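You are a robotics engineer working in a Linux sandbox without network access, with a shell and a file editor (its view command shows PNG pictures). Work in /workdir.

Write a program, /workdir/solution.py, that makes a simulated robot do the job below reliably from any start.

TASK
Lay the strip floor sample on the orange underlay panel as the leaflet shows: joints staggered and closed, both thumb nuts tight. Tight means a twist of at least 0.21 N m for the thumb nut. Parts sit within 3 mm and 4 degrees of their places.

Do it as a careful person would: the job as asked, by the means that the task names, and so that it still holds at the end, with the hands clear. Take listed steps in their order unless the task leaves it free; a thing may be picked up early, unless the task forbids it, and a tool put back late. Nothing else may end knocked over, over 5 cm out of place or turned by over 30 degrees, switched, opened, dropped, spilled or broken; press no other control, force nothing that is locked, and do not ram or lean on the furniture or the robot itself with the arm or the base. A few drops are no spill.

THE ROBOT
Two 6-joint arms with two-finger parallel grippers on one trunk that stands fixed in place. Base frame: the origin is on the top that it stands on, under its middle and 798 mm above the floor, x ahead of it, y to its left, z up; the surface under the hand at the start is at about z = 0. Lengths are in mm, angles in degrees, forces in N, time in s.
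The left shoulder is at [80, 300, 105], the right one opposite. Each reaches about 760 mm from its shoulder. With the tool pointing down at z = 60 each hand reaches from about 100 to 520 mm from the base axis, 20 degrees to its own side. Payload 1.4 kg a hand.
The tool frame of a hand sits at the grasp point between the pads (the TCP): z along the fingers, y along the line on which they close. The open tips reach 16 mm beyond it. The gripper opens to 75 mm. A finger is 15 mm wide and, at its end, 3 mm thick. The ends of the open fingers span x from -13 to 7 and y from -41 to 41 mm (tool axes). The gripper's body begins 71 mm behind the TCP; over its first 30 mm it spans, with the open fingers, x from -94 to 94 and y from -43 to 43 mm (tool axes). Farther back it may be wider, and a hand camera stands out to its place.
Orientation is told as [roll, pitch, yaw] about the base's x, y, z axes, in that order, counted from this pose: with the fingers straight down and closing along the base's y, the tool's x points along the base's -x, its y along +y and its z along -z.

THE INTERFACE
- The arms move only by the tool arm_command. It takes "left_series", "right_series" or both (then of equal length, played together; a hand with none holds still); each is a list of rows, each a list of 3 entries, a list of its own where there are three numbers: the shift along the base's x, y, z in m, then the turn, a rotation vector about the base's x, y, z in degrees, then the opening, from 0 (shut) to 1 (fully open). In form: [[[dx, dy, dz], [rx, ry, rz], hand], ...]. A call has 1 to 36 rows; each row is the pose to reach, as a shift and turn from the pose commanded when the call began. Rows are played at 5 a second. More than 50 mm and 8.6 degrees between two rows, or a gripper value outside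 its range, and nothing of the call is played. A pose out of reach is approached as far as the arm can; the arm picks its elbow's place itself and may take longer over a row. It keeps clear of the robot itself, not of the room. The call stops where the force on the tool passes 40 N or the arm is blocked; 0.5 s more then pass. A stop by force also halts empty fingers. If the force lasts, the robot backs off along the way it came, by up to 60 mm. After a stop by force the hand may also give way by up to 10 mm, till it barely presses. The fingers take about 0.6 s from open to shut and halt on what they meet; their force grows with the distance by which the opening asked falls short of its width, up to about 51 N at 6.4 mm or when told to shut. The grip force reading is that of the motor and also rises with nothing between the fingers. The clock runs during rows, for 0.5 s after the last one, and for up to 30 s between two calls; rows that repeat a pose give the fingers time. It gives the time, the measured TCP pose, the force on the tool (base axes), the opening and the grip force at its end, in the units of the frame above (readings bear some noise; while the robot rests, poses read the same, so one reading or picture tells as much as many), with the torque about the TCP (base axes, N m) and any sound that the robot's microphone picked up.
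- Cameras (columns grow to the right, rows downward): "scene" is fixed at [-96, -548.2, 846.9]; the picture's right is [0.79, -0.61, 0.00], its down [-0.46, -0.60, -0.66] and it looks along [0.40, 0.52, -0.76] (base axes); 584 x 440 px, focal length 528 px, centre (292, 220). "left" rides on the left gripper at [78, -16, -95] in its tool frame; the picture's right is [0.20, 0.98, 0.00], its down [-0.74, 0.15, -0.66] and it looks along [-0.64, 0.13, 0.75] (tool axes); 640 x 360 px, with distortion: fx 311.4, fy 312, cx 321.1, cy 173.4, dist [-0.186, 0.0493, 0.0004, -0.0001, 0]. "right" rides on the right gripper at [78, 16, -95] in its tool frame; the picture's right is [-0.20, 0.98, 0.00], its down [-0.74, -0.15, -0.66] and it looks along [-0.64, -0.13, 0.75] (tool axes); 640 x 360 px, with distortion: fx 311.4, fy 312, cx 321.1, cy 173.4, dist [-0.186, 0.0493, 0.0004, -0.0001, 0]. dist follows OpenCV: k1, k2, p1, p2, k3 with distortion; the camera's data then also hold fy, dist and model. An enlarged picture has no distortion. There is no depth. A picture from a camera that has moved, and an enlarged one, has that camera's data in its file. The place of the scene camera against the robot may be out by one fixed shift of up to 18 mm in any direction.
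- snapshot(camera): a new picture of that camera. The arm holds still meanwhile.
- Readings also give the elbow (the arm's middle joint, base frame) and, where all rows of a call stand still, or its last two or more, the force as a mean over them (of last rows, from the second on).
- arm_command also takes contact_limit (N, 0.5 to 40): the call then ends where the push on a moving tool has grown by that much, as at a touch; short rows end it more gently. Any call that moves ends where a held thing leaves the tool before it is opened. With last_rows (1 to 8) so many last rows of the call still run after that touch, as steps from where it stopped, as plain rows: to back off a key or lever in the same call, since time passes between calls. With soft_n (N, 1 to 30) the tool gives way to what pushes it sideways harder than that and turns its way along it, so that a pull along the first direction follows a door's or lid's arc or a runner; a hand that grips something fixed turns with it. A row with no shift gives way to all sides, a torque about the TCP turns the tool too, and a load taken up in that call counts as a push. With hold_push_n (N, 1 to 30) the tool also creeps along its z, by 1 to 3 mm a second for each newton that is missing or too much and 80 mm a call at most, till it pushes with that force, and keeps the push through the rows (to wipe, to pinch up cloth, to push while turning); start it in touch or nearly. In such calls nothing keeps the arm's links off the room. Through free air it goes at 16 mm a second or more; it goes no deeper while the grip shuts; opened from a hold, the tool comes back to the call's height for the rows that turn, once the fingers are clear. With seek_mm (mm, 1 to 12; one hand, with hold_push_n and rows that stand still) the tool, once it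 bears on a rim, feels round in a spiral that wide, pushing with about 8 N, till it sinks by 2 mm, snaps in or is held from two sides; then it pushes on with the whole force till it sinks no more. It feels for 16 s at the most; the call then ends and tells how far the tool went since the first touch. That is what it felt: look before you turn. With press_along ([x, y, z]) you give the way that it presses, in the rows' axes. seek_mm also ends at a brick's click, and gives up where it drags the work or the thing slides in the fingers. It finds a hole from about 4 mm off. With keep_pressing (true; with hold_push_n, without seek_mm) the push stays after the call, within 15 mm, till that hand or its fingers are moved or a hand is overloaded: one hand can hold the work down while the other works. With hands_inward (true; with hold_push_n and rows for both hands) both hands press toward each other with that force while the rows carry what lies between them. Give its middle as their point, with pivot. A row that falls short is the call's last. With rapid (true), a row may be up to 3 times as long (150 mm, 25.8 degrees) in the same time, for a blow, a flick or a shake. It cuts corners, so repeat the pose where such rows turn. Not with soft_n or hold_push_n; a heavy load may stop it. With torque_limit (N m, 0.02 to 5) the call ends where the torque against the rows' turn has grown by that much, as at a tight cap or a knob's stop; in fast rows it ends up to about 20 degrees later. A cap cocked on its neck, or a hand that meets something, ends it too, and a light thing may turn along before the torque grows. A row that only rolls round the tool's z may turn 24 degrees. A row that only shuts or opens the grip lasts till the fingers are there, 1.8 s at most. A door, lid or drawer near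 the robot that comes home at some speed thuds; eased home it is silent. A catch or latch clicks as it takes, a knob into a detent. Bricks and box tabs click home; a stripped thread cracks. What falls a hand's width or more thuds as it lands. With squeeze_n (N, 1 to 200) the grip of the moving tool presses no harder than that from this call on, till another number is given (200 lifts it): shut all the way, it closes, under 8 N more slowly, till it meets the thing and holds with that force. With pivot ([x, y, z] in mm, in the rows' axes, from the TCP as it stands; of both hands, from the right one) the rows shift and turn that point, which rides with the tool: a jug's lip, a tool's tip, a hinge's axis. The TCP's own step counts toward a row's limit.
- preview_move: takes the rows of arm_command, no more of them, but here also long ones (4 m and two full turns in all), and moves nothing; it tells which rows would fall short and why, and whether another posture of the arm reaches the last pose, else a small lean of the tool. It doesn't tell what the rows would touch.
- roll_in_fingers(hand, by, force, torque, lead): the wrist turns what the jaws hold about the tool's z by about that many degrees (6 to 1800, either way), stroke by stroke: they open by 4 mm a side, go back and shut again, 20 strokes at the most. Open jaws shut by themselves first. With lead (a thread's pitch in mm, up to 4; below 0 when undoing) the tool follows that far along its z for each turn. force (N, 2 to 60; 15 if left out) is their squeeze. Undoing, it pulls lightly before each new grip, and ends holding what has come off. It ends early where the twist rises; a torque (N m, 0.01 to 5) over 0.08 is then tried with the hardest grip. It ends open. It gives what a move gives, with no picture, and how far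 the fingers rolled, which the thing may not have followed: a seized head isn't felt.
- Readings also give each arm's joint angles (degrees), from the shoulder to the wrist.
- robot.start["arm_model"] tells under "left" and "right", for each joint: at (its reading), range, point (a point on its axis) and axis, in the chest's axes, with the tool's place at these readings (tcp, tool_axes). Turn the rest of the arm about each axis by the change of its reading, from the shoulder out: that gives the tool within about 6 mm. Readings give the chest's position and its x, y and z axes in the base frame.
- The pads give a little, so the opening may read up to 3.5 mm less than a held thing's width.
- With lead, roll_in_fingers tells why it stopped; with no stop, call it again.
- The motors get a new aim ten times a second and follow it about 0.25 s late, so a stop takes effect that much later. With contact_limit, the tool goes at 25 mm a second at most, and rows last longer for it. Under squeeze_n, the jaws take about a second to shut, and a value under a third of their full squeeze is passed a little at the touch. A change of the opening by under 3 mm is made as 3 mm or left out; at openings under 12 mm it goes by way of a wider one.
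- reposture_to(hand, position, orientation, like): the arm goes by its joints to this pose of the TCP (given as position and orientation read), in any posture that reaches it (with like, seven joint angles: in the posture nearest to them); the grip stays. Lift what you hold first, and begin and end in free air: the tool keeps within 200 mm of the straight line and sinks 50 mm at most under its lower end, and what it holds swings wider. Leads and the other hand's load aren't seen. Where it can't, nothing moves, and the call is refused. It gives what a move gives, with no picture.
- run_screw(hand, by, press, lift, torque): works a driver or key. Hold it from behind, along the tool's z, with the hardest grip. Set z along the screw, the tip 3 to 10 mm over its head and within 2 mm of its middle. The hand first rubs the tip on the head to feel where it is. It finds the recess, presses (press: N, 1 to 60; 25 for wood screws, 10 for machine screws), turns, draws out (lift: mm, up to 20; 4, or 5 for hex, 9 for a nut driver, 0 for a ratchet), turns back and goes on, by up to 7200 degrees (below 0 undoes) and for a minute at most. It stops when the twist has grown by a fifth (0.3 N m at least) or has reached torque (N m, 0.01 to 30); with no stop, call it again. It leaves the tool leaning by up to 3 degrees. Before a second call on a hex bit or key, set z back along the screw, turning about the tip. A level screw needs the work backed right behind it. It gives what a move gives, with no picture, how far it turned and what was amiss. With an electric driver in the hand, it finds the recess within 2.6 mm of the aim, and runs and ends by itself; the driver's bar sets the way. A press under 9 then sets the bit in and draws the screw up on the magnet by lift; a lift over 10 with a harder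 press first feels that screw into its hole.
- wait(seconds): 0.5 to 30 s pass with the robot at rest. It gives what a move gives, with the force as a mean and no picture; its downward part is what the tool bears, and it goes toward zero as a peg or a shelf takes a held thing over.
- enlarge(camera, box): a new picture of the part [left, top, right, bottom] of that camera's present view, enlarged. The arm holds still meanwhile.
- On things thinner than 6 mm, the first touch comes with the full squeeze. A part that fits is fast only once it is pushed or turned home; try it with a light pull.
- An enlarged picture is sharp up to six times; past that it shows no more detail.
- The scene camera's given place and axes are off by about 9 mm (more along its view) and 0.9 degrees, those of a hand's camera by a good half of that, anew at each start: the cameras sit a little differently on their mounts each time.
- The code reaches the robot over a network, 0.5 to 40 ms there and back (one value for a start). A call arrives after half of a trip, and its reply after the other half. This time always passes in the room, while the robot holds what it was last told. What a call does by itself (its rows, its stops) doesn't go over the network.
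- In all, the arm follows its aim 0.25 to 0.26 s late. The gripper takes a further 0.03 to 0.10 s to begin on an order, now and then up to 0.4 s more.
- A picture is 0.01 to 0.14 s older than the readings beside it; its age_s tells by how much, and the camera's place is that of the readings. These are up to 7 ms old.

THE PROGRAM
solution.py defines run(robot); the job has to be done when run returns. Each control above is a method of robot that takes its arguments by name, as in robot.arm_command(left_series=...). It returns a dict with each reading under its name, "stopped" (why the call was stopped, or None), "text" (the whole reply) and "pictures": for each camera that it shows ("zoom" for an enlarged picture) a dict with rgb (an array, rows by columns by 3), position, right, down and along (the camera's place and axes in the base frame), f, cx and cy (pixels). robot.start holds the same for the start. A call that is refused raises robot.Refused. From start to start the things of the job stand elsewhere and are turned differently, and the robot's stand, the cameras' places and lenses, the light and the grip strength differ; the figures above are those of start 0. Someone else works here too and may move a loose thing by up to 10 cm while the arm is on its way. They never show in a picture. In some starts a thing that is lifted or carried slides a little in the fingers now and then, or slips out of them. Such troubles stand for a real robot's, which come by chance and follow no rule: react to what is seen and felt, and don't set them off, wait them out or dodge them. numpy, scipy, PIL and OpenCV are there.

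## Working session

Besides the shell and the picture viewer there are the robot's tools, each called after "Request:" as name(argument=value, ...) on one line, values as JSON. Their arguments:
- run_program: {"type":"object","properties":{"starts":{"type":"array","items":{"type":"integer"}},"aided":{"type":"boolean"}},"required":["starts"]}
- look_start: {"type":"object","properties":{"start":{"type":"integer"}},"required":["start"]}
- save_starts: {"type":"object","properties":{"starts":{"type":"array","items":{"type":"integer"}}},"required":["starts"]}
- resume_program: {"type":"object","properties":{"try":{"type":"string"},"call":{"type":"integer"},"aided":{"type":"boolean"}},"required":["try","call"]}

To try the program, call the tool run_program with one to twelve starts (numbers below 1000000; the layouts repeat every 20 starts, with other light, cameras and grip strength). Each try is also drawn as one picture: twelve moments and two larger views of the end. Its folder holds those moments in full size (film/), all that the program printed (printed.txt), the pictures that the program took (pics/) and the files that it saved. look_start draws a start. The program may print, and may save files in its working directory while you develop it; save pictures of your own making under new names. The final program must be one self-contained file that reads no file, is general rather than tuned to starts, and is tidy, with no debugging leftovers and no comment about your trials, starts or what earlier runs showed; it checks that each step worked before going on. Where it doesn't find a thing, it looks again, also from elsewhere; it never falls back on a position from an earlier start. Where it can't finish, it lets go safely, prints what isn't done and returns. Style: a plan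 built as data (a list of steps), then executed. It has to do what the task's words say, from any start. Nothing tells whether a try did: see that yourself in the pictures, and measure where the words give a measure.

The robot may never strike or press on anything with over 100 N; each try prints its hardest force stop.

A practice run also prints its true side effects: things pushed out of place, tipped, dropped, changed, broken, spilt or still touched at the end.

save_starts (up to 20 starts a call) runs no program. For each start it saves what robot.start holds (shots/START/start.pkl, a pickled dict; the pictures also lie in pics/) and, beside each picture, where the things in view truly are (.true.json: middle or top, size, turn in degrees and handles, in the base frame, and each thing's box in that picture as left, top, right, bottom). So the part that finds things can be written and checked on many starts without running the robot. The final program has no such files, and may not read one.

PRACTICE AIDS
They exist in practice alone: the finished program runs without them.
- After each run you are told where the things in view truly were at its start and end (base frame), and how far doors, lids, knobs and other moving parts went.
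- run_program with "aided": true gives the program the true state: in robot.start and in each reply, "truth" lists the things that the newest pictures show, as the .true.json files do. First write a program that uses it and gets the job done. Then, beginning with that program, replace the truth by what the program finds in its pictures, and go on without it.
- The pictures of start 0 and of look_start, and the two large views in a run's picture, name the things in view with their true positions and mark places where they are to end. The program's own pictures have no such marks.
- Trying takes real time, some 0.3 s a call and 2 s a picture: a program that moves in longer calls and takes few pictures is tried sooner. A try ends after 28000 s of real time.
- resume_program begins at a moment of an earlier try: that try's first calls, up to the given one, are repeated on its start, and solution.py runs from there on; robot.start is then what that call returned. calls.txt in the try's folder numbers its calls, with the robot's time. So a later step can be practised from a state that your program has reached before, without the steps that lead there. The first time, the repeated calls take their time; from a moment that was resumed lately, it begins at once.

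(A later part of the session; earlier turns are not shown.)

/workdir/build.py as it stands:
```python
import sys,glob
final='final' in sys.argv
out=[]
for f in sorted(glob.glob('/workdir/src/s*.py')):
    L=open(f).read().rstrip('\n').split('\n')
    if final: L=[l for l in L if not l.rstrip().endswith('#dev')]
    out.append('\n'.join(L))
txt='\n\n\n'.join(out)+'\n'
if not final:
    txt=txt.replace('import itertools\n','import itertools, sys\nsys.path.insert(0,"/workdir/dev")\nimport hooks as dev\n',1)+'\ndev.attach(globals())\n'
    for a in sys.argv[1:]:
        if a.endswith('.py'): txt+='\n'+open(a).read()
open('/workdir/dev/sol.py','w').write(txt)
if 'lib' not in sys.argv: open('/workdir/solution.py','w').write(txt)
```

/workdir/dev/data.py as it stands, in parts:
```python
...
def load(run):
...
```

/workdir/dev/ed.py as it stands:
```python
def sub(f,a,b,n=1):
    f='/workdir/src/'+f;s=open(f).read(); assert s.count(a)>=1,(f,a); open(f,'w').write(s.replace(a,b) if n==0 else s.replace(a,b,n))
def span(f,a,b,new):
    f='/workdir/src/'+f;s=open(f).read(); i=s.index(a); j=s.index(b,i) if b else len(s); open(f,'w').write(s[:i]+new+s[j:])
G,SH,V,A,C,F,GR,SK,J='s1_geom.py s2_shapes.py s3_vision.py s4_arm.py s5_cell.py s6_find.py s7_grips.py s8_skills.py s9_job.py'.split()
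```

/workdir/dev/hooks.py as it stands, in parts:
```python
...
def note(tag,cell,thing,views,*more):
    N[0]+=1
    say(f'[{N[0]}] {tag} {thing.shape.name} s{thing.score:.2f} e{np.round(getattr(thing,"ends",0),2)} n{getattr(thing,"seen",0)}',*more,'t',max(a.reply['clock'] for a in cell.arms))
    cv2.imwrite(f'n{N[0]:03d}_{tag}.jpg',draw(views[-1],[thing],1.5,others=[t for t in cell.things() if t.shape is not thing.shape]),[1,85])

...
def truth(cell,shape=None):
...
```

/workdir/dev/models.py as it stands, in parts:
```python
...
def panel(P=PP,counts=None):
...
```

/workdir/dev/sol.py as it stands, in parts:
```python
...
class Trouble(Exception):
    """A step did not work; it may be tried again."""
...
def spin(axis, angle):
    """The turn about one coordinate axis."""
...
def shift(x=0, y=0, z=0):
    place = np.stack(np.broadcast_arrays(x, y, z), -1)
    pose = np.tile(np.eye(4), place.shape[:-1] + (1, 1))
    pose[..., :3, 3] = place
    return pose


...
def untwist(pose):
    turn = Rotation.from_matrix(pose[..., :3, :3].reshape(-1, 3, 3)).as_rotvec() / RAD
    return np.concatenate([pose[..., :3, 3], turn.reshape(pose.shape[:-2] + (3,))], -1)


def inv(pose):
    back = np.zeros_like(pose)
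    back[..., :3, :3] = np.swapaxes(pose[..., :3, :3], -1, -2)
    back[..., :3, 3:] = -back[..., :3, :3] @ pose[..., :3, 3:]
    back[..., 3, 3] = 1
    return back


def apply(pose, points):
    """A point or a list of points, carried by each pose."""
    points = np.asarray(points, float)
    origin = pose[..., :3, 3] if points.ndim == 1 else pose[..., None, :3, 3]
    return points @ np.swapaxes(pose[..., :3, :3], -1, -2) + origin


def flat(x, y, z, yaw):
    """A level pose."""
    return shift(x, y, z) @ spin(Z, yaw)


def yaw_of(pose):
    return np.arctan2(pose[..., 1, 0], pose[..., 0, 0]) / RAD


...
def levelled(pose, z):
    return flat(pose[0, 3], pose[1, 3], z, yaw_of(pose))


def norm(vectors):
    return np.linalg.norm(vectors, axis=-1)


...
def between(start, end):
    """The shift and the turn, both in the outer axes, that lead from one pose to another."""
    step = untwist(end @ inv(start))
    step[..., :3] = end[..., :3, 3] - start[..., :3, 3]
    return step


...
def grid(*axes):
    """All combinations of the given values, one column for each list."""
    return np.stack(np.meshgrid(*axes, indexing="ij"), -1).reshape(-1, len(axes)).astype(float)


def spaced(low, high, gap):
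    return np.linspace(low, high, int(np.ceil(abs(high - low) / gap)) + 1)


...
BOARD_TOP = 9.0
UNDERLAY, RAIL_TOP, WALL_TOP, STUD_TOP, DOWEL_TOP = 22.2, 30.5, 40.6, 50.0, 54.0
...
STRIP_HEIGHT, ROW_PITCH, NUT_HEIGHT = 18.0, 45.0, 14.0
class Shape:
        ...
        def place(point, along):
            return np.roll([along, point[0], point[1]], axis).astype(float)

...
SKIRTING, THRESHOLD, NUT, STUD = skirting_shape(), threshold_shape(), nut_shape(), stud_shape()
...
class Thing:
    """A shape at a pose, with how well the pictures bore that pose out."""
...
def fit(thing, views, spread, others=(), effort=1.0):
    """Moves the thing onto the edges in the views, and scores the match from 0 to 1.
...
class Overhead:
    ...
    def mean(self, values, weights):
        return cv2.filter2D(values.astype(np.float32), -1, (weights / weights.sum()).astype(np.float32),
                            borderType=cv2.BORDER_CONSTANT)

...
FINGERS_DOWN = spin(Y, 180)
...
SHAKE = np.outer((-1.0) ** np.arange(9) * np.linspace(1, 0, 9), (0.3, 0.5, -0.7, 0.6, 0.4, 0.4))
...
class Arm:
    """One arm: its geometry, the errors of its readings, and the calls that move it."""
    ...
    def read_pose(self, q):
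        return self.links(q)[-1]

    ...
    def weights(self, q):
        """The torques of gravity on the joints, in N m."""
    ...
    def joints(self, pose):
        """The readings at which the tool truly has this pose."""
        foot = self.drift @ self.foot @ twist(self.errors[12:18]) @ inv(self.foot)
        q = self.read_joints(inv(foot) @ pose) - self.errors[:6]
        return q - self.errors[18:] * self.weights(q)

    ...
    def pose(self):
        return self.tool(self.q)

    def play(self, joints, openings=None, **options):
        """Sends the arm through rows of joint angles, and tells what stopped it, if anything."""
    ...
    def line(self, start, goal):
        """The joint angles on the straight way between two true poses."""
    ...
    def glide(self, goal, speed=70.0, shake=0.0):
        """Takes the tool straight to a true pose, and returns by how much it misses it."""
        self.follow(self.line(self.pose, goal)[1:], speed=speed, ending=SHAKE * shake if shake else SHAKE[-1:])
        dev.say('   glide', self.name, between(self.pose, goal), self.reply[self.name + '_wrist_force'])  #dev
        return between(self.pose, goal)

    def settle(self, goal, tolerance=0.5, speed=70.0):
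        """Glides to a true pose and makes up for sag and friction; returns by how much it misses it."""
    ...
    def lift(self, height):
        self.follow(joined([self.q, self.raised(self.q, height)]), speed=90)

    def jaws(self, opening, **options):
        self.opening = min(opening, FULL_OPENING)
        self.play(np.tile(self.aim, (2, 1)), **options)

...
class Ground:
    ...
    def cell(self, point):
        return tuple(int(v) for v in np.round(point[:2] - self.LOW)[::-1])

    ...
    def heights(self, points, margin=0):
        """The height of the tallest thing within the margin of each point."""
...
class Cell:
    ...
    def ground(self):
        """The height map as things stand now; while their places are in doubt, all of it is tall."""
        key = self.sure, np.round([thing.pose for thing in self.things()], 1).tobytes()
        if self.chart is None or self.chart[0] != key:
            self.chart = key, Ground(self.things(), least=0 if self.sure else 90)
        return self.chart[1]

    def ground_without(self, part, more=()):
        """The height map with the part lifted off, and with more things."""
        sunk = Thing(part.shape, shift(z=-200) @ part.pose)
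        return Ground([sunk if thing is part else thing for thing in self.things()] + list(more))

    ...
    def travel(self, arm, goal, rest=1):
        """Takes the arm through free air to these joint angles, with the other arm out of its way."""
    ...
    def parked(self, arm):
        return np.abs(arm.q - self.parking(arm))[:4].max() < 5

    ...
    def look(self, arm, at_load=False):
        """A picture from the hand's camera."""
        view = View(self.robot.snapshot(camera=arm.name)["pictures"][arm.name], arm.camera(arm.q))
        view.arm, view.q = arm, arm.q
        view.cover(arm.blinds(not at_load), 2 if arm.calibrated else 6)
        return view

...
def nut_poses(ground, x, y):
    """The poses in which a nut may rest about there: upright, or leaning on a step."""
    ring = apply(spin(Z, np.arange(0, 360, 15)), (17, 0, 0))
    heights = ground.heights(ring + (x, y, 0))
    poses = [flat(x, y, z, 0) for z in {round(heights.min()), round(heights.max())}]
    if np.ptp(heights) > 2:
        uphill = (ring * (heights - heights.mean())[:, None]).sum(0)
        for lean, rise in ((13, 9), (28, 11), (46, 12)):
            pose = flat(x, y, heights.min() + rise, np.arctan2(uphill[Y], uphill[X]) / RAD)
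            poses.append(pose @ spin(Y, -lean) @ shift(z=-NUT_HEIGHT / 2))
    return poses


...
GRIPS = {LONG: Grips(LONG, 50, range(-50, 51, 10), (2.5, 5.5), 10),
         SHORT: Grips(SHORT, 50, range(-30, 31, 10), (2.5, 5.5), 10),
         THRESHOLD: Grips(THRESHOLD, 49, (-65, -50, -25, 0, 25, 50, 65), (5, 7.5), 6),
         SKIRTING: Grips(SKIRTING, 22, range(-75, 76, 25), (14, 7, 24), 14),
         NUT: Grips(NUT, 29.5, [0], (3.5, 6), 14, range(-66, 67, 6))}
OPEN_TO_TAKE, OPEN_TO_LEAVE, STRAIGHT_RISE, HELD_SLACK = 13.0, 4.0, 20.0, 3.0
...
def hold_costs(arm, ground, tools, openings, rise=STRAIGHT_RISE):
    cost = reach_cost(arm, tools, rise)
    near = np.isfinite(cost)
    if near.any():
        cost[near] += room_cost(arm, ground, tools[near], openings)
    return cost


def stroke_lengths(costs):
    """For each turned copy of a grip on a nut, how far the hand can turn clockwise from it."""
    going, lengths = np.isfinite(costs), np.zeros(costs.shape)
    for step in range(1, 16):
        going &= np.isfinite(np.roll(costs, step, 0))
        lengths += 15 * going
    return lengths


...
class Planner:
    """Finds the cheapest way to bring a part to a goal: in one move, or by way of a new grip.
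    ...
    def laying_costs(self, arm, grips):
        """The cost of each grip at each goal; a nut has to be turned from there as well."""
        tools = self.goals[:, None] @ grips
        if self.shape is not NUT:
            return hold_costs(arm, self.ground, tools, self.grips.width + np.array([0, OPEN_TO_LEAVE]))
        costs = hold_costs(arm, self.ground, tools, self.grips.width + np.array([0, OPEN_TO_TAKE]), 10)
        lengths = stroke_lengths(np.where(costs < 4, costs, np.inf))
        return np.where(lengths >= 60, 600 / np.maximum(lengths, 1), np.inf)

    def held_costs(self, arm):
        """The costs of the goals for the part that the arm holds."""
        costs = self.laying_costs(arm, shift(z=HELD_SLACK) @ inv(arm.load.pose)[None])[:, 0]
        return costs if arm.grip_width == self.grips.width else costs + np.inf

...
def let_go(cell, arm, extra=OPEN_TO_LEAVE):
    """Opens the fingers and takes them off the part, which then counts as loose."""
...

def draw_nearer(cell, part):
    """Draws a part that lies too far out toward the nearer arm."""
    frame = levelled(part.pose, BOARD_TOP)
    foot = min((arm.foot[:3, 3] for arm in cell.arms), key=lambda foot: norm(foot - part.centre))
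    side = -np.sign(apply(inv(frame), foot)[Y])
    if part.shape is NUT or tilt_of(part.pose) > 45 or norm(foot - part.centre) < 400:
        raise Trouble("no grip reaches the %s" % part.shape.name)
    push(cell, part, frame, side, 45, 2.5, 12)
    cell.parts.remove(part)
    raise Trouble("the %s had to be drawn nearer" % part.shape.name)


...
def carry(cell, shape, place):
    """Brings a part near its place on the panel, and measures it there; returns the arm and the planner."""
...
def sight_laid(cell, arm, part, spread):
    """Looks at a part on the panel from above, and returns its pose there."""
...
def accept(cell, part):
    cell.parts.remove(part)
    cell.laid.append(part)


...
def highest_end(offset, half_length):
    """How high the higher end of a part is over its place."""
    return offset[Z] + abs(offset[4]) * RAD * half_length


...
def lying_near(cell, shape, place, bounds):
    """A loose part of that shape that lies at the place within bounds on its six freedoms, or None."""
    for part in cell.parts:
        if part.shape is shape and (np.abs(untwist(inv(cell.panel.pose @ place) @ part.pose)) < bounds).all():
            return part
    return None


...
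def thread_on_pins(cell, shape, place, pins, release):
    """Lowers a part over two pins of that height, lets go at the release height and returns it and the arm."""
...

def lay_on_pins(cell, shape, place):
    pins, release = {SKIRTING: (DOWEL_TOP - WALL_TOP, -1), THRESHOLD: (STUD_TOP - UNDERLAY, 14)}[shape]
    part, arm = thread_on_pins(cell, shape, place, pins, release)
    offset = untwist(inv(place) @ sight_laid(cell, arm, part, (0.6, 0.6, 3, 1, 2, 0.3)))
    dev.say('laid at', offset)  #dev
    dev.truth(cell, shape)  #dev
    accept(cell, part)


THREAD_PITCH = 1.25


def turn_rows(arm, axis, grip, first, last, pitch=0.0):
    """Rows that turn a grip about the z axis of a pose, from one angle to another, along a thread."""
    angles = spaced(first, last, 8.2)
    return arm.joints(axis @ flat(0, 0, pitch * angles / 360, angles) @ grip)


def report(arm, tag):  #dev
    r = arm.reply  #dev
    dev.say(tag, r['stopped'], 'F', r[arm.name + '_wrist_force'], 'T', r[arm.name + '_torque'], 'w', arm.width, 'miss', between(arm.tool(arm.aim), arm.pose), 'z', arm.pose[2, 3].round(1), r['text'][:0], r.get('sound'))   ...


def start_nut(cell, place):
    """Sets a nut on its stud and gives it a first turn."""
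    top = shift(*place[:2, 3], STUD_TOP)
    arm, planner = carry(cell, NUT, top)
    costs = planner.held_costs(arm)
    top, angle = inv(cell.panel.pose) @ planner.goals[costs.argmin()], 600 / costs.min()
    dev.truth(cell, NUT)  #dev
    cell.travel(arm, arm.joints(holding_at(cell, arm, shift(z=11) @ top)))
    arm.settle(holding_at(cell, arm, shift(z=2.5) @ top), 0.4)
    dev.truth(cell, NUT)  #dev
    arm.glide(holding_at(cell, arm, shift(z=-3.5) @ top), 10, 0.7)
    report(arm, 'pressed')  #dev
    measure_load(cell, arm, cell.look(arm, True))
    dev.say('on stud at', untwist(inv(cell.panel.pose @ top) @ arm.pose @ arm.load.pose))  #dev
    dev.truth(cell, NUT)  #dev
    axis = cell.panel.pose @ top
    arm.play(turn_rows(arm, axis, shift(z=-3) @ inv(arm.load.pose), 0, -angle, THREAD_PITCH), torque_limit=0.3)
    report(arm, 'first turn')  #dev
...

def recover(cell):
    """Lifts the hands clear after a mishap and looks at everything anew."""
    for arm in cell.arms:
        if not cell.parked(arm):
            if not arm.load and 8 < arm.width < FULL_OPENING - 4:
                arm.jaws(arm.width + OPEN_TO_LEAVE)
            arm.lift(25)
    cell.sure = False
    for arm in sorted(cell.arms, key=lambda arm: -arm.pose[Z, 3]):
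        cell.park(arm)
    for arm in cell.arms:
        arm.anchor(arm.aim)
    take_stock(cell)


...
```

View /tmp/m.png

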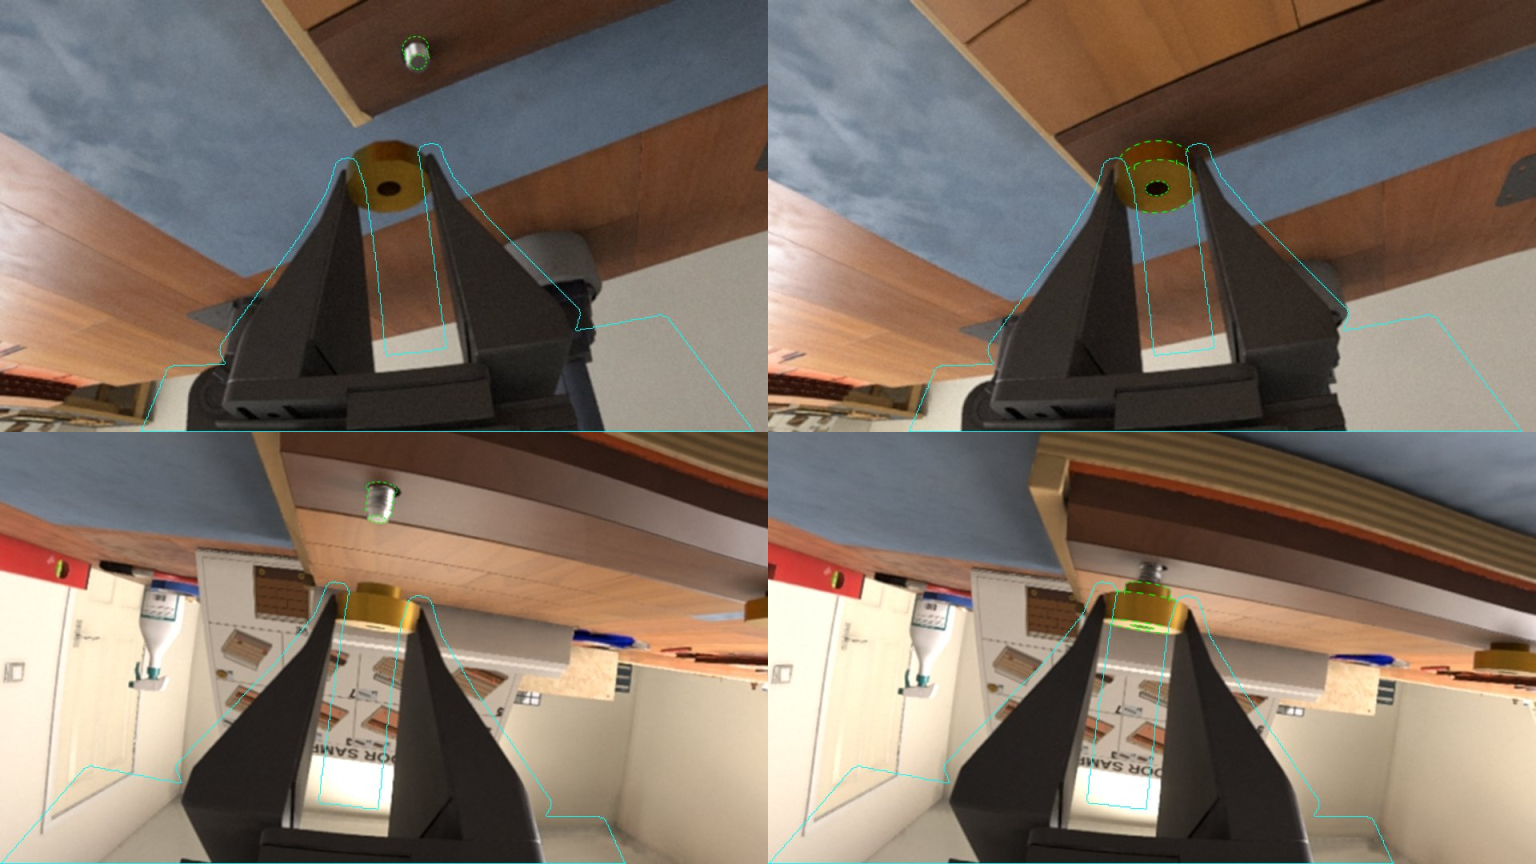

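```bash
cd /workdir && cp -r src src_bak2 && cat > /tmp/e1.py <<'EOF'
import sys; sys.path.insert(0,'/workdir/dev')
from ed import *
span(J,'def lay_on_pins(','def recover(','''def lay_on_pins(cell, shape, place):
    pins, release = {SKIRTING: (DOWEL_TOP - WALL_TOP, -1), THRESHOLD: (STUD_TOP - UNDERLAY, 14)}[shape]
    part = lying_near(cell, shape, shift(z=pins / 2 - 4) @ place, (3, 3, pins / 2, 8, 8, 2))
    arm = min(cell.arms, key=lambda arm: norm(arm.foot[:3, 3] - cell.panel.centre))
    if part is None:
        part, arm = thread_on_pins(cell, shape, place, pins, release)
    for _ in range(4):
        offset = untwist(inv(place) @ sight_laid(cell, arm, part, (0.6, 0.6, 3, 1, 2, 0.3)))
        dev.say('laid at', offset)  #dev
        dev.truth(cell, shape)  #dev
        if highest_end(offset, 85) < 2.2:
            part.pose = cell.panel.pose @ place
            return accept(cell, part)
        higher_end = -np.sign(offset[4]) * 55
        arm = press(cell, part, (higher_end, 7, shape.high[Z]), highest_end(offset, 55) + 4)
    raise Trouble("the %s doesn't go right down" % shape.name)


THREAD_PITCH, FLAT_TO_FLAT = 1.25, 45
SEATING_TORQUE, TIGHTENING_TORQUE = 0.25, 0.45


def turning(arm, axis, grip, first, last, pitch=0.0):
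    """Rows that turn a grip clockwise about the z axis of a pose, from one angle to another, along a thread."""
    angles = -spaced(first, last, 8.2)
    return arm.joints(axis @ flat(0, 0, pitch * angles / 360, angles) @ grip)


def start_nut(cell, place):
    """Sets a nut on its stud and turns it, till a light pull shows that the thread has caught."""
    for along, across in ((0, 0), (0, 0), (3, 0), (-3, 0), (0, 3), (0, -3)):
        arm, planner = carry(cell, NUT, shift(*place[:2, 3], STUD_TOP))
        costs = planner.held_costs(arm)
        top, grip = planner.goals[costs.argmin()], inv(arm.load.pose)
        grip = shift(*apply(spin(Z, yaw_of(grip)), (along, across, 0))) @ grip
        cell.travel(arm, arm.joints(top @ shift(z=11) @ grip))
        arm.settle(top @ shift(z=2.5) @ grip, 0.4)
        dev.truth(cell, NUT)  #dev
        arm.glide(top @ shift(z=-3.5) @ grip, 10, 0.7)
        dev.truth(cell, NUT)  #dev
        arm.play(turning(arm, top, shift(z=-3.5) @ grip, 0, STROKE_COST / costs.min(), THREAD_PITCH))
        dev.say('first turn', STROKE_COST / costs.min(), arm.reply[arm.name + '_wrist_force'], untwist(inv(top) @ arm.pose @ arm.load.pose))  #dev
        dev.truth(cell, NUT)  #dev
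        here = arm.pose
        if any(arm.glide(shift(z=pull) @ here, 20, 0.7)[Z] > pull / 2.5 for pull in (3.5, 8)):
            arm.glide(here, 20, 0.7)
            nut = let_go(cell, arm, 9)
            nut.pose = top @ shift(z=-2)
            return nut
        arm.lift(10)
    raise Trouble("the thumb nut doesn't catch on its stud")


def sight_nut(cell, arm, nut):
    """Finds the nut on its stud from close by; the arm's aim is corrected so that it is where it belongs."""
    view = cell.look(arm)
    seen = fit(Thing(NUT, nut.pose), [view], (1.2, 1.2, 1.5, 0.3, 0.3, 0.1), cell.laid)
    dev.note('nut', cell, seen, [view], untwist(inv(nut.pose) @ seen.pose), (inv(cell.panel.pose) @ seen.pose)[2, 3].round(1))  #dev
    if seen.score < 0.5:
        raise Trouble("the thumb nut isn't on its stud")
    nut.pose = shift(z=(seen.pose - nut.pose)[Z, 3]) @ nut.pose
    arm.drift = shift(*(nut.pose - seen.pose)[:3, 3]) @ arm.drift


def plan_strokes(cell, nut):
    """The arm, the grip in the nut's frame and the angle with which to screw a nut down."""
    seat = levelled(nut.pose, BOARD_TOP + UNDERLAY + STRIP_HEIGHT + 2)
    planner, grips = Planner(cell, NUT, seat, cell.ground_without(nut)), GRIPS[NUT]
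    totals = {arm: planner.laying[arm] + 2 * grips.cost + cell.parked(arm) for arm in cell.arms}
    arm = min(totals, key=lambda arm: totals[arm].min())
    if not np.isfinite(totals[arm].min()):
        raise Trouble("no hand can turn the thumb nut")
    grip = grips.poses[totals[arm].argmin()]
    costs = planner.laying_costs(arm, grip[None])[:, 0]
    stroke = round(STROKE_COST / costs.min()) // FLAT_TO_FLAT * FLAT_TO_FLAT
    return arm, inv(seat) @ planner.goals[costs.argmin()] @ shift(z=1.5) @ grip, stroke


def tighten(arm, nut, grip, turned, last):
    """Turns a seated nut on in small steps; tells whether the twist has become firm, and the angle reached."""
    firm = 0
    while firm < 2 and turned < last:
        turned += 1 if firm else 3
        arm.play(np.tile(turning(arm, nut.pose, grip, turned, turned), (3, 1)))
        dev.say('tighten', round(turned, 1), arm.reply[arm.name + '_torque'], arm.width)  #dev
        if arm.width < 20:
            raise Trouble("the fingers slipped off the thumb nut")
        firm = (firm + 1) * (arm.reply[arm.name + "_torque"][Z] > TIGHTENING_TORQUE)
    return firm == 2, turned


def screw_down(cell, nut):
    """Turns the nut stroke by stroke, with the fingers on the same flats, till it is tight."""
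    arm, grip, stroke = plan_strokes(cell, nut)
    dev.say('strokes', arm.name, stroke, untwist(grip @ inv(FINGERS_DOWN)))  #dev
    arm.opening = GRIPS[NUT].width + 10
    cell.travel(arm, arm.joints(shift(z=10) @ nut.pose @ grip), rest=2)
    for number in range(3 + 3600 // stroke):
        if number % 2 == 0:
            sight_nut(cell, arm, nut)
        arm.glide(nut.pose @ grip, 50, 0.7)
        arm.jaws(0)
        seated = arm.play(turning(arm, nut.pose, grip, 0, stroke, THREAD_PITCH), torque_limit=SEATING_TORQUE)
        if arm.width < 20:
            raise Trouble("the fingers slipped off the thumb nut")
        tight, turned = False, (60 - yaw_of(inv(nut.pose) @ arm.pose @ inv(grip))) % 360 - 60
        dev.say('stroke', number, round(turned, 1), arm.reply[arm.name + '_torque'], arm.width, seated)  #dev
        nut.pose = shift(z=-THREAD_PITCH * turned / 360) @ nut.pose
        if seated:
            tight, turned = tighten(arm, nut, grip, turned, min(turned + 50, stroke))
            arm.play(turning(arm, nut.pose, grip, turned, turned - 3))
        arm.jaws(GRIPS[NUT].width + 10)
        if tight:
            sight_nut(cell, arm, nut)
            dev.truth(cell, NUT)  #dev
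            return arm.lift(25)
        arm.play(turning(arm, nut.pose, grip, turned, 0))
    raise Trouble("the thumb nut doesn't get tight")


def fit_nut(cell, shape, place):
    nut = lying_near(cell, shape, place, (4, 4, 11, 12, 12, 181)) or start_nut(cell, place)
    nut.pose = levelled(cell.panel.pose @ place, nut.pose[Z, 3])
    screw_down(cell, nut)
    if (nut.pose - cell.panel.pose @ place)[Z, 3] > 3:
        raise Trouble("the thumb nut is tight, but not down on the bar")
    accept(cell, nut)


''')
sub(GR,'''def stroke_lengths(costs):''','''STROKE_COST = 600.0


def stroke_lengths(costs):''')
sub(GR,'600 / np.maximum(lengths, 1)','STROKE_COST / np.maximum(lengths, 1)')
sub(SK,'''def draw_nearer(''','''def press(cell, part, spot, depth):
    """Presses on a spot on top of a part with the shut fingers, and returns the arm."""
    turn, pitch = grid(range(0, 360, 15), range(-30, 31, 10)).T
    tools = part.pose @ shift(*spot) @ spin(Z, turn) @ spin(Y, pitch) @ FINGERS_DOWN @ shift(-1, 0, -16)
    costs = {arm: hold_costs(arm, cell.ground(), shift(z=7) @ tools, [0]) + np.abs(pitch) / 15 for arm in cell.arms}
    arm = min(costs, key=lambda arm: costs[arm].min())
    if not np.isfinite(costs[arm].min()):
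        raise Trouble("no way to press the %s down" % part.shape.name)
    tool, arm.opening = tools[costs[arm].argmin()], 0
    cell.travel(arm, arm.joints(shift(z=STRAIGHT_RISE) @ tool), rest=2)
    arm.settle(shift(z=5) @ tool, 1)
    arm.glide(shift(z=-depth) @ tool, 20, 0.8)
    arm.glide(shift(z=STRAIGHT_RISE) @ tool)
    return arm


def draw_nearer(''')
sub(F,'''    poses = [flat(x, y, z, 0) for z in {round(heights.min()), round(heights.max())}]
''','''    on_stud = spaced(heights.max(), ground.heights(np.array([x, y]), 4), 3)
    poses = [flat(x, y, z, 0) for z in np.unique(np.round([heights.min(), *on_stud]))]
''')
sub(F,'upright, or leaning on a step','upright, on a stud, or leaning on a step')
EOF
python3 /tmp/e1.py && cat > dev/x_nut2.py <<'EOF'
_turning = turning
_cnt = [0]
def turning(arm, axis, grip, first, last, pitch=0.0):
    if arm.load:
        last = min(last, [0.1, 15, 45, 90, 200, 200][_cnt[0]]); _cnt[0] += 1
        dev.say('LIMITED', last)
    return _turning(arm, axis, grip, first, last, pitch)
EOF
python3 build.py dev/x_nut2.py
```

```text
(no output)
```

Request:
resume_program(try="019_start125", call=726, aided=true)

```text
start 125: the program ran to its end; ended at 1990 s after 332 calls; force stops 0; side effects: none; picture: runs/021_start125/film.png
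truly, at the start (base frame, mm): underlay panel middle [330.0, -132.0, 36.0], turned -89.0 degrees; long floor strip middle [161.0, 72.0, 18.0], turned 156.0 degrees; short floor strip middle [179.0, -340.0, 18.0], turned 118.0 degrees; short floor strip middle [299.0, -343.0, 18.0], turned -88.0 degrees; long floor strip middle [292.0, 104.0, 18.0], turned -90.0 degrees; long floor strip middle [374.0, 105.0, 18.0], turned -89.0 degrees; short floor strip middle [381.0, -342.0, 18.0], turned -88.0 degrees; short floor strip middle [462.0, -341.0, 18.0], turned -89.0 degrees; long floor strip middle [521.0, 214.0, 17.0], turned -4.0 degrees; skirting board middle [310.0, 217.0, 34.0], turned 1.0 degrees; threshold bar middle [342.0, -526.0, 17.0], turned -71.0 degrees; thumb nut middle [524.0, 152.0, 12.0], turned 2.0 degrees; thumb nut middle [496.0, -500.0, 16.0], turned 95.0 degrees; blue work board middle [331.0, -132.0, 5.0], turned -89.0 degrees; strip floor leaflet middle [674.0, -157.0, 133.0], turned -84.0 degrees
truly, at the end (base frame, mm): underlay panel middle [374.0, -88.0, 36.0], turned -92.0 degrees; long floor strip middle [456.0, -43.0, 41.0], turned -92.0 degrees; long floor strip middle [366.0, -39.0, 41.0], turned -92.0 degrees; short floor strip middle [322.0, -12.0, 41.0], turned -92.0 degrees; short floor strip middle [412.0, -16.0, 41.0], turned -92.0 degrees; long floor strip middle [318.0, -132.0, 41.0], turned -92.0 degrees; skirting board middle [485.0, -92.0, 75.0], turned -92.0 degrees; threshold bar middle [274.0, -83.0, 41.0], turned -92.0 degrees; thumb nut middle [197.0, -91.0, 16.0], turned -52.0 degrees
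right thumb nut: the thumb nut isn't on its stud
right thumb nut: no grip reaches the thumb nut
right thumb nut: no grip reaches the thumb nut
right thumb nut: no grip reaches the thumb nut
right thumb nut: no grip reaches the thumb nut
right thumb nut: no grip reaches the thumb nut
right thumb nut: no grip reaches the thumb nut
right thumb nut: the thumb nut can't be brought to its place
Stopped: too many setbacks. Not done: right thumb nut.
cpu 47.7
```

```bash
cd /workdir && dev/lg 125 ' *(settle)' | cut -c1-170 | head -90; ls runs/021_start125 | head -40
```

```text
RESUME 726 1372.3 1372.3
CHECKPOINT call 726 right thumb nut t 1372.3
STEP right thumb nut
move thumb nut left 10.6 False [6.53 -1.75 19.41 67.54 -8.89 151.71]
[1] inspect thumb nut s0.88 e[0.33 0.33] n108 [-0.6 0.72 0.31 0.47 3.09 -0.32] t 1384.8
move thumb nut left 9.0 False [6.53 -1.75 19.41 67.54 -8.89 151.71]
[2] last thumb nut s0.87 e[0.33 0.33] n59 [0.07 -0.58 0.09 -0.1 0.11 -0.04] t 1387.9
 glide left [1. -1.25 3.73 -0.29 -0.83 0.33] [1.3, -0.3, 0.4]
 glide left [1.12 -1.59 3.37 -0.02 -0.47 0.17] [1.5, -0.1, 0.5]
width 26.8 58.6
 glide left [1.81 -0.34 1.47 0.11 -0.29 0.19] [-6.0, 1.5, -2.0]
sighting 1.29 [25. 0. 25.]
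[3] stud stud s0.76 e[0.33 0.51] n31 [-0.09 -0.07 -0.1 0. 0. -0. ] t 1404.0
[4] held thumb nut s0.80 e[0.33 0.33] n37 [-0.52 -0.27 -0.09 0.12 0.6 -0.01] t 1404.0
 glide left [1.02 -2.49 2.6 -0.23 -0.56 0.1 ] [0.4, -0.2, -0.8]
TRUE thumb nut [87.5 -100. 61. ] 111.0 2 panel [374.0, -88.0] -92.0
TRUE thumb nut [-90.6 -100.2 48. ] 272.0 0 panel [374.0, -88.0] -92.0
 glide left [-0.78 -2.24 -2.89 0.12 0.04 0.08] [0.4, 0.6, 0.0]
TRUE thumb nut [86.5 -100. 57. ] 111.0 2 panel [374.0, -88.0] -92.0
TRUE thumb nut [-90.6 -100.2 48. ] 272.0 0 panel [374.0, -88.0] -92.0
LIMITED 0.1
first turn 135.0 [0.2, 0.7, 1.4] [-1.39 -1.91 -0.61 0.13 0.01 -0.08]
TRUE thumb nut [86.5 -100. 57. ] 111.0 2 panel [374.0, -88.0] -92.0
TRUE thumb nut [-90.6 -100.2 48. ] 272.0 0 panel [374.0, -88.0] -92.0
 glide left [0.92 -1.27 2.87 -0.35 -0.4 0.12] [-1.2, -0.1, -0.2]
 glide left [0.14 -1.62 -0.22 -0. -0.31 0.19] [0.6, -1.4, 0.7]
 glide left [0.28 -1.28 2.63 -0.07 -0.3 0.02] [0.8, -2.1, 0.7]
strokes right 225 [-0.71 -0.71 21. -0. -0. -135. ]
[5] nut thumb nut s0.42 e[0.33 0.33] n56 [0.87 0.31 0.12 -0.07 -0.01 0. ] 48.1 t 1435.5
TROUBLE right thumb nut the thumb nut isn't on its stud
[6] refind panel s0.77 e[0.86 0.69] n1025 [0.06 -0.79 0.32 -0.15 -0.05 -0.03] t 1477.3
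move thumb nut None inf True None
TROUBLE right thumb nut no grip reaches the thumb nut
[7] refind panel s0.74 e[0.81 0.73] n646 [-0.47 -0.01 1.06 0.02 0.29 0.02] t 1523.1
move thumb nut None inf True None
TROUBLE right thumb nut no grip reaches the thumb nut
[8] refind panel s0.75 e[0.73 0.79] n766 [0.34 1.11 -0.79 -0.05 -0.03 -0.02] t 1565.3
[9] refind panel s0.66 e[0.66 0.79] n763 [-0.08 0.14 -0.54 0.03 0.01 0.11] t 1587.9
move thumb nut None inf True None
TROUBLE right thumb nut no grip reaches the thumb nut
[10] refind panel s0.69 e[0.69 0.75] n762 [0.29 -0.06 -0.07 0.03 0.27 -0.16] t 1633.2
move thumb nut None inf True None
TROUBLE right thumb nut no grip reaches the thumb nut
[11] refind panel s0.73 e[0.72 0.77] n821 [-0.02 -0.07 -0.84 -0.02 0.06 0.05] t 1676.5
move thumb nut None inf True None
TROUBLE right thumb nut no grip reaches the thumb nut
[12] refind panel s0.76 e[0.82 0.7 ] n925 [-0.2 -1.06 1.09 0.09 0.02 -0.01] t 1716.4
move thumb nut None inf True None
TROUBLE right thumb nut no grip reaches the thumb nut
[13] refind panel s0.73 e[0.74 0.79] n710 [-0.04 0.73 -0.79 0.08 0.25 -0.06] t 1760.6
move thumb nut left 15.9 True [2.04 0. 19.93 0. 6. 0. ]
[14] inspect thumb nut s0.81 e[0.33 0.33] n116 [1.12 -0.16 1.88 -0.28 -0.13 0.61] t 1780.7
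move thumb nut right 14.6 True [2.73 -1.58 20.96 31.28 -8.38 147.15]
[15] last thumb nut s0.88 e[0.33 0.33] n46 [1.66 -1.06 -1.82 0.15 -0.4 0.08] t 1793.8
 glide right [-0.22 0.25 -1.42 -0.2 0.1 0.33] [0.4, -0.6, 0.6]
 glide right [-0.03 0.05 -1. -0.08 -0.09 0.16] [0.0, -0.3, 0.7]
width 28.6 57.8
 glide right [-0.82 -0.35 2.4 -0.08 -0.09 0.16] [-0.2, 0.8, -1.1]
[16] held thumb nut s0.95 e[0.33 0.33] n35 [0.61 0.55 -0.24 -0.23 -0.95 -0. ] t 1804.3
 glide right [1. 0.06 0.41 -0.22 -0.2 0.2 ] [0.4, 0.5, -1.0]
 glide right [0.63 -0.6 1.21 0.16 -0.09 -0.22] [0.9, 2.1, 0.1]
move thumb nut left 12.6 True [0.97 0.26 19.5 0. 0. 15. ]
[17] inspect thumb nut s0.81 e[0.33 0.33] n113 [-0.34 0.77 -0.48 1.48 -1.11 179.86] t 1826.3
move thumb nut left 13.2 True [-0.97 -0.26 19.5 -0. -0. -165. ]
[18] last thumb nut s0.87 e[0.33 0.33] n52 [1.01 0.48 -0.36 0.06 0.05 -0.03] t 1830.6
 glide left [0.6 0.38 -1.75 0.17 0.3 -0.12] [0.3, -0.8, 0.0]
 glide left [-0.26 -0.76 0.9 -0.07 0.02 -0.02] [0.2, -0.2, 0.1]
width 28.6 58.1
 glide left [0.24 -1.09 5.08 -0.54 -0.2 0.18] [0.1, -1.1, -0.9]
[19] held thumb nut s0.84 e[0.33 0.33] n36 [-0.45 -0.62 0.41 -0.14 0.14 -0. ] t 1844.6
 glide left [0.33 0.19 0.8 0.05 0.04 -0.03] [1.5, -0.4, -0.1]
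 glide left [-0.13 -0.51 2.28 -0.32 -0.16 0. ] [0.1, 0.6, -0.9]
move thumb nut left 13.5 True [-0.97 -0.26 19.5 -0. -0. -165. ]
[20] inspect thumb nut s0.67 e[0.33 0.33] n119 [-0.62 0.31 -0.12 -0.25 0.7 0.34] t 1856.7
move thumb nut left 14.2 True [-0.97 -0.26 19.5 -0. -0. -165. ]
[21] last thumb nut s0.86 e[0.33 0.33] n52 [0.51 -0.87 -0.32 0.01 -0.11 -0.03] t 1860.6
 glide left [-1.1 1.13 -2.87 0.24 0.26 -0.03] [-0.3, -0.1, 0.2]
 glide left [-0.34 -0.12 0.18 0.04 -0.08 -0.13] [-0.2, 0.7, -0.1]
width 28.6 57.8
 glide left [-0.05 -0.18 2.68 -0.29 -0.24 -0.12] [0.0, -0.2, -0.1]
[22] held thumb nut s0.86 e[0.33 0.33] n36 [-0.3 0.05 0.22 0.13 -0.47 0. ] t 1869.1
 glide left [-0.35 0.1 1.11 0.04 0.16 -0.01] [0.3, 0.5, -0.6]
 glide left [0.16 -0.49 3.09 -0.4 -0.09 -0. ] [-0.4, -0.5, -0.3]
move thumb nut left 14.6 True [0.04 0.03 20.14 -7.85 -2.1 -149.82]
[23] inspect thumb nut s0.68 e[0.33 0.33] n118 [2. 0.15 2.33 1.44 -1.69 -0.43] t 1882.0
move thumb nut right 12.7 True [0.26 0.97 19.5 0. 0. 75. ]
[24] last thumb nut s0.75 e[0.33 0.33] n59 [-1.19 -0.57 -1.12 -0.4 0.27 0.02] t 1898.3
 glide right [-0.45 -0.81 -1.47 -0.3 -0.01 0.1 ] [0.0, -0.4, 0.1]
 glide right [-0.18 0.63 0.48 0.2 0.04 -0.11] [0.3, 0.4, -0.2]
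width 28.3 57.8
calls.txt
ck_0726.pkl
film
film.png
log.txt
mot.pkl
n001_inspect.jpg
n002_last.jpg
n003_stud.jpg
n004_held.jpg
n005_nut.jpg
n006_refind.jpg
n007_refind.jpg
n008_refind.jpg
n009_refind.jpg
n010_refind.jpg
n011_refind.jpg
n012_refind.jpg
n013_refind.jpg
n014_inspect.jpg
n015_last.jpg
n016_held.jpg
n017_inspect.jpg
n018_last.jpg
n019_held.jpg
n020_inspect.jpg
n021_last.jpg
n022_held.jpg
n023_inspect.jpg
n024_last.jpg
n025_held.jpg
n026_inspect.jpg
n027_last.jpg
n028_held.jpg
n029_inspect.jpg
n030_last.jpg
n031_held.jpg
pics
printed.txt
solution.py
```

```bash
cd /workdir && export OMP_NUM_THREADS=1 OPENBLAS_NUM_THREADS=1 && ls runs/*/mot.pkl && cat > /tmp/an.py <<'EOF'
import sys,pickle,glob,numpy as np
sys.path.insert(0,'/workdir/dev')
np.set_printoptions(precision=2,suppress=True,linewidth=200)
import sol
class R: start={f'{n}_{k}':v for n in('left','right') for k,v in dict(orientation=[0,0,0],position=[400,300 if n=='left' else -300,120],width=70).items()}
A={n:sol.Arm(R,n) for n in('left','right')}
for f in sys.argv[1:]:
    M=pickle.load(open(f,'rb'))
    for name in A:
        rows=[]
        for m in M:
            r=m['rows']
            if m['arm']!=name or len(r)<9 or m['stopped']: continue
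            d=r[-9:]-r[-1]
            amp=d[0,0]/sol.SHAKE[0,0]
            if np.abs(d-amp*sol.SHAKE).max()>1e-6 or amp<0.5: continue
            a=A[name]
            miss=sol.between(a.read_pose(m['q']),a.read_pose(r[-1]))[:3]
            rows.append(np.r_[amp,m['load'],r[-1]-m['q'],miss,a.weights(m['q'])[1:4],m['q'][1:4].round(),m['clock']])
        if rows:
            print(f,name);print(np.array(rows)[:int(40)])
EOF
python3 /tmp/an.py runs/021_start125/mot.pkl
```

```text
runs/011_start100/mot.pkl
runs/013_start100/mot.pkl
runs/013_start114/mot.pkl
runs/015_start120/mot.pkl
runs/015_start122/mot.pkl
runs/015_start123/mot.pkl
runs/015_start125/mot.pkl
runs/018_start125/mot.pkl
runs/019_start125/mot.pkl
runs/020_start125/mot.pkl
runs/021_start125/mot.pkl
runs/021_start125/mot.pkl left
[[   1.      0.     -0.17   -0.24   -0.34    0.05    0.14   -0.33    1.07   -1.61    3.42   12.7     5.57    0.22   54.     49.     66.   1391.8 ]
 [   0.9     0.     -0.11   -0.39    0.48   -0.39    0.21   -0.43    0.     -0.72    1.05   12.7     5.58    0.24   54.     48.     67.   1394.4 ]
 [   0.9     0.     -0.27   -0.41    0.59   -0.66    0.29   -0.54    0.36   -2.02    0.66   12.68    5.58    0.23   54.     48.     67.   1396.9 ]
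 [   1.      1.     -0.1     0.52   -1.29    0.49    0.52   -0.1     1.01   -2.43    2.66   12.      5.79    0.45   45.     56.     62.   1408.5 ]
 [   0.9     1.     -0.15    0.24   -1.38    0.76    0.77   -0.15    1.08   -1.69    5.71   12.09    5.79    0.45   46.     55.     62.   1411.  ]
 [   0.9     1.     -0.18    0.32   -1.32    0.45    0.68   -0.31    0.78   -2.88    4.78   12.04    5.78    0.45   45.     55.     63.   1413.6 ]
 [   0.7     1.     -0.16    0.89   -0.95    0.43    0.06   -0.33   -0.87   -2.23   -2.84   11.98    5.81    0.46   44.     57.     60.   1417.4 ]
 [   0.7     1.     -0.02    0.04   -0.55    0.14    0.33   -0.09    0.94   -1.21    2.91   11.96    5.8     0.45   44.     57.     61.   1421.1 ]
 [   0.7     1.     -0.13    0.57   -0.85    0.42    0.38   -0.32    0.09   -1.58   -0.19   11.92    5.81    0.47   44.     58.     60.   1423.7 ]
 [   1.      0.     -0.04    0.04   -0.28    0.18   -0.04   -0.02   -0.27   -0.73    0.93   10.08    5.34    0.06   33.     84.     62.   1834.6 ]
 [   0.9     0.     -0.      0.07   -0.07   -0.03   -0.08    0.04   -0.14   -0.45   -0.23   10.09    5.35    0.06   33.     83.     62.   1837.1 ]
 [   0.9     0.      0.04    0.04   -0.07    0.14   -0.02   -0.08    0.19    0.43    0.     10.1     5.35    0.07   33.     83.     62.   1839.7 ]
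 [   1.      1.      0.07   -0.02   -0.16    0.25   -0.02    0.1     0.34    0.21    0.8     7.52    5.08   -0.04   16.    108.     55.   1847.8 ]
 [   1.      0.     -0.12   -0.03    0.      0.03    0.09    0.01   -0.36   -0.1     0.19    7.48    5.1    -0.02   16.    108.     54.   1864.6 ]
 [   1.      1.      0.02   -0.03   -0.21    0.33   -0.14    0.03   -0.34    0.14    1.12    9.28    5.19   -0.05   28.     91.     59.   1872.3 ]
 [   1.      0.      0.06    0.07   -0.31    0.17    0.13   -0.1     0.95   -0.54    0.88    9.3     5.51    0.27   26.     93.     49.   1936.1 ]
 [   0.9     0.     -0.02   -0.09   -0.01    0.06    0.03   -0.05   -0.1     0.03    0.66    9.35    5.52    0.27   26.     93.     49.   1938.6 ]
 [   1.      1.      0.06    0.03   -0.12   -0.03   -0.1     0.16    0.66   -0.59    0.35    6.28    5.3     0.21    6.    118.     46.   1947.2 ]]
runs/021_start125/mot.pkl right
[[   1.      0.      0.1     0.03    0.23   -0.28   -0.13   -0.04   -0.02    0.04   -1.01    7.27    4.66   -0.54   17.    103.     74.   1797.8 ]
 [   1.      1.     -0.01    0.14   -0.2     0.08   -0.29   -0.22    1.01    0.04    0.39    4.94    4.98   -0.08   -0.    126.     57.   1807.5 ]
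 [   1.      0.      0.01   -0.08   -0.05   -0.07    0.09    0.12   -0.16    0.64    0.47    6.4     5.01   -0.05    9.    117.     55.   1902.3 ]
 [   1.      1.      0.02    0.07   -0.09    0.02   -0.2     0.11    0.49    0.06    0.13    6.43    4.95   -0.1    10.    116.     55.   1910.1 ]
 [   1.      0.     -0.07    0.04   -0.16   -0.13    0.04    0.06    0.84    0.93    0.35   10.87    5.3    -0.02   39.     74.     67.   1972.  ]
 [   0.9     0.     -0.15   -0.06   -0.13    0.07    0.25   -0.2     0.59    0.26    0.81   10.9     5.32   -0.01   39.     73.     67.   1974.6 ]
 [   1.      1.     -0.06   -0.04    0.08   -0.21   -0.02    0.2     0.34    0.19   -0.2     5.58    4.91   -0.11    4.    123.     55.   1983.5 ]]
```

```bash
cd /workdir && export OMP_NUM_THREADS=1 OPENBLAS_NUM_THREADS=1 && cat > /tmp/an2.py <<'EOF'
import sys,pickle,glob,numpy as np
sys.path.insert(0,'/workdir/dev')
import sol,cv2
class R: start={f'{n}_{k}':v for n in('left','right') for k,v in dict(orientation=[0,0,0],position=[400,300 if n=='left' else -300,120],width=70).items()}
A={n:sol.Arm(R,n) for n in('left','right')}
D={}
for f in sys.argv[1:]:
    M=pickle.load(open(f,'rb'));st=f.split('start')[1][:3]
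    last={}
    for m in M:
        r=m['rows'];name=m['arm'];pq=last.get(name);last[name]=m['q']
        if len(r)<9 or m['stopped'] or pq is None: continue
        d=r[-9:]-r[-1];amp=d[0,0]/sol.SHAKE[0,0]
        if np.abs(d-amp*sol.SHAKE).max()>1e-6 or amp<0.85: continue
        D.setdefault((st,name),[]).append(np.r_[r[-1]-m['q'],m['q'],np.sign(r[-1]-pq),A[name].weights(m['q'])])
im=np.full((900,1500,3),255,np.uint8)
cols=[(255,0,0),(0,160,0),(0,0,255),(0,0,0),(200,0,200),(0,180,180),(180,180,0),(120,120,120)]
for k,(key,v) in enumerate(D.items()):
    v=np.array(v);print(key,len(v),'mean',v[:,:6].mean(0).round(2),'sd',v[:,:6].std(0).round(2))
    for j in range(6):
        ox,oy=(j%3)*500,(j//3)*450+225
        cv2.line(im,(ox,oy),(ox+490,oy),(200,200,200));cv2.putText(im,f'j{j+1} vs q2; tick=1deg',(ox+5,oy-200),0,.5,(0,0,0))
        for t in(-1,1): cv2.line(im,(ox,oy+t*130),(ox+490,oy+t*130),(235,235,235))
        for row in v:
            p=(int(ox+100+row[7]*5),int(oy-row[j]*130))
            cv2.drawMarker(im,p,cols[k%8],cv2.MARKER_TRIANGLE_UP if row[12+j]>0 else cv2.MARKER_TILTED_CROSS,7)
cv2.imwrite('/tmp/m.png',im)
EOF
python3 /tmp/an2.py runs/015*/mot.pkl runs/018*/mot.pkl runs/019*/mot.pkl runs/021*/mot.pkl
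```

```text
('120', 'left') 34 mean [ 0.01  0.02 -0.04 -0.09  0.1  -0.03] sd [0.16 0.56 0.51 0.73 0.27 0.21]
('120', 'right') 19 mean [ 0.03 -0.12  0.06 -0.14 -0.01  0.07] sd [0.07 0.2  0.3  0.23 0.1  0.1 ]
('122', 'right') 12 mean [-0.03 -0.1  -0.03 -0.05  0.03 -0.08] sd [0.05 0.16 0.19 0.15 0.08 0.12]
('122', 'left') 1 mean [-0.97  0.41  3.09 -1.74  0.77 -5.98] sd [0. 0. 0. 0. 0. 0.]
('123', 'left') 14 mean [ 0.07 -0.06 -0.35  0.17  0.03  0.08] sd [0.07 0.12 0.17 0.18 0.11 0.12]
('123', 'right') 11 mean [-0.03 -0.24  0.11 -0.08  0.   -0.03] sd [0.07 0.16 0.23 0.22 0.1  0.09]
('125', 'right') 102 mean [ 0.03 -0.14 -0.04 -0.04 -0.04  0.01] sd [0.09 0.29 0.24 0.26 0.21 0.14]
('125', 'left') 43 mean [-0.06 -0.   -0.3   0.08  0.13 -0.11] sd [0.09 0.24 0.55 0.33 0.24 0.17]
```

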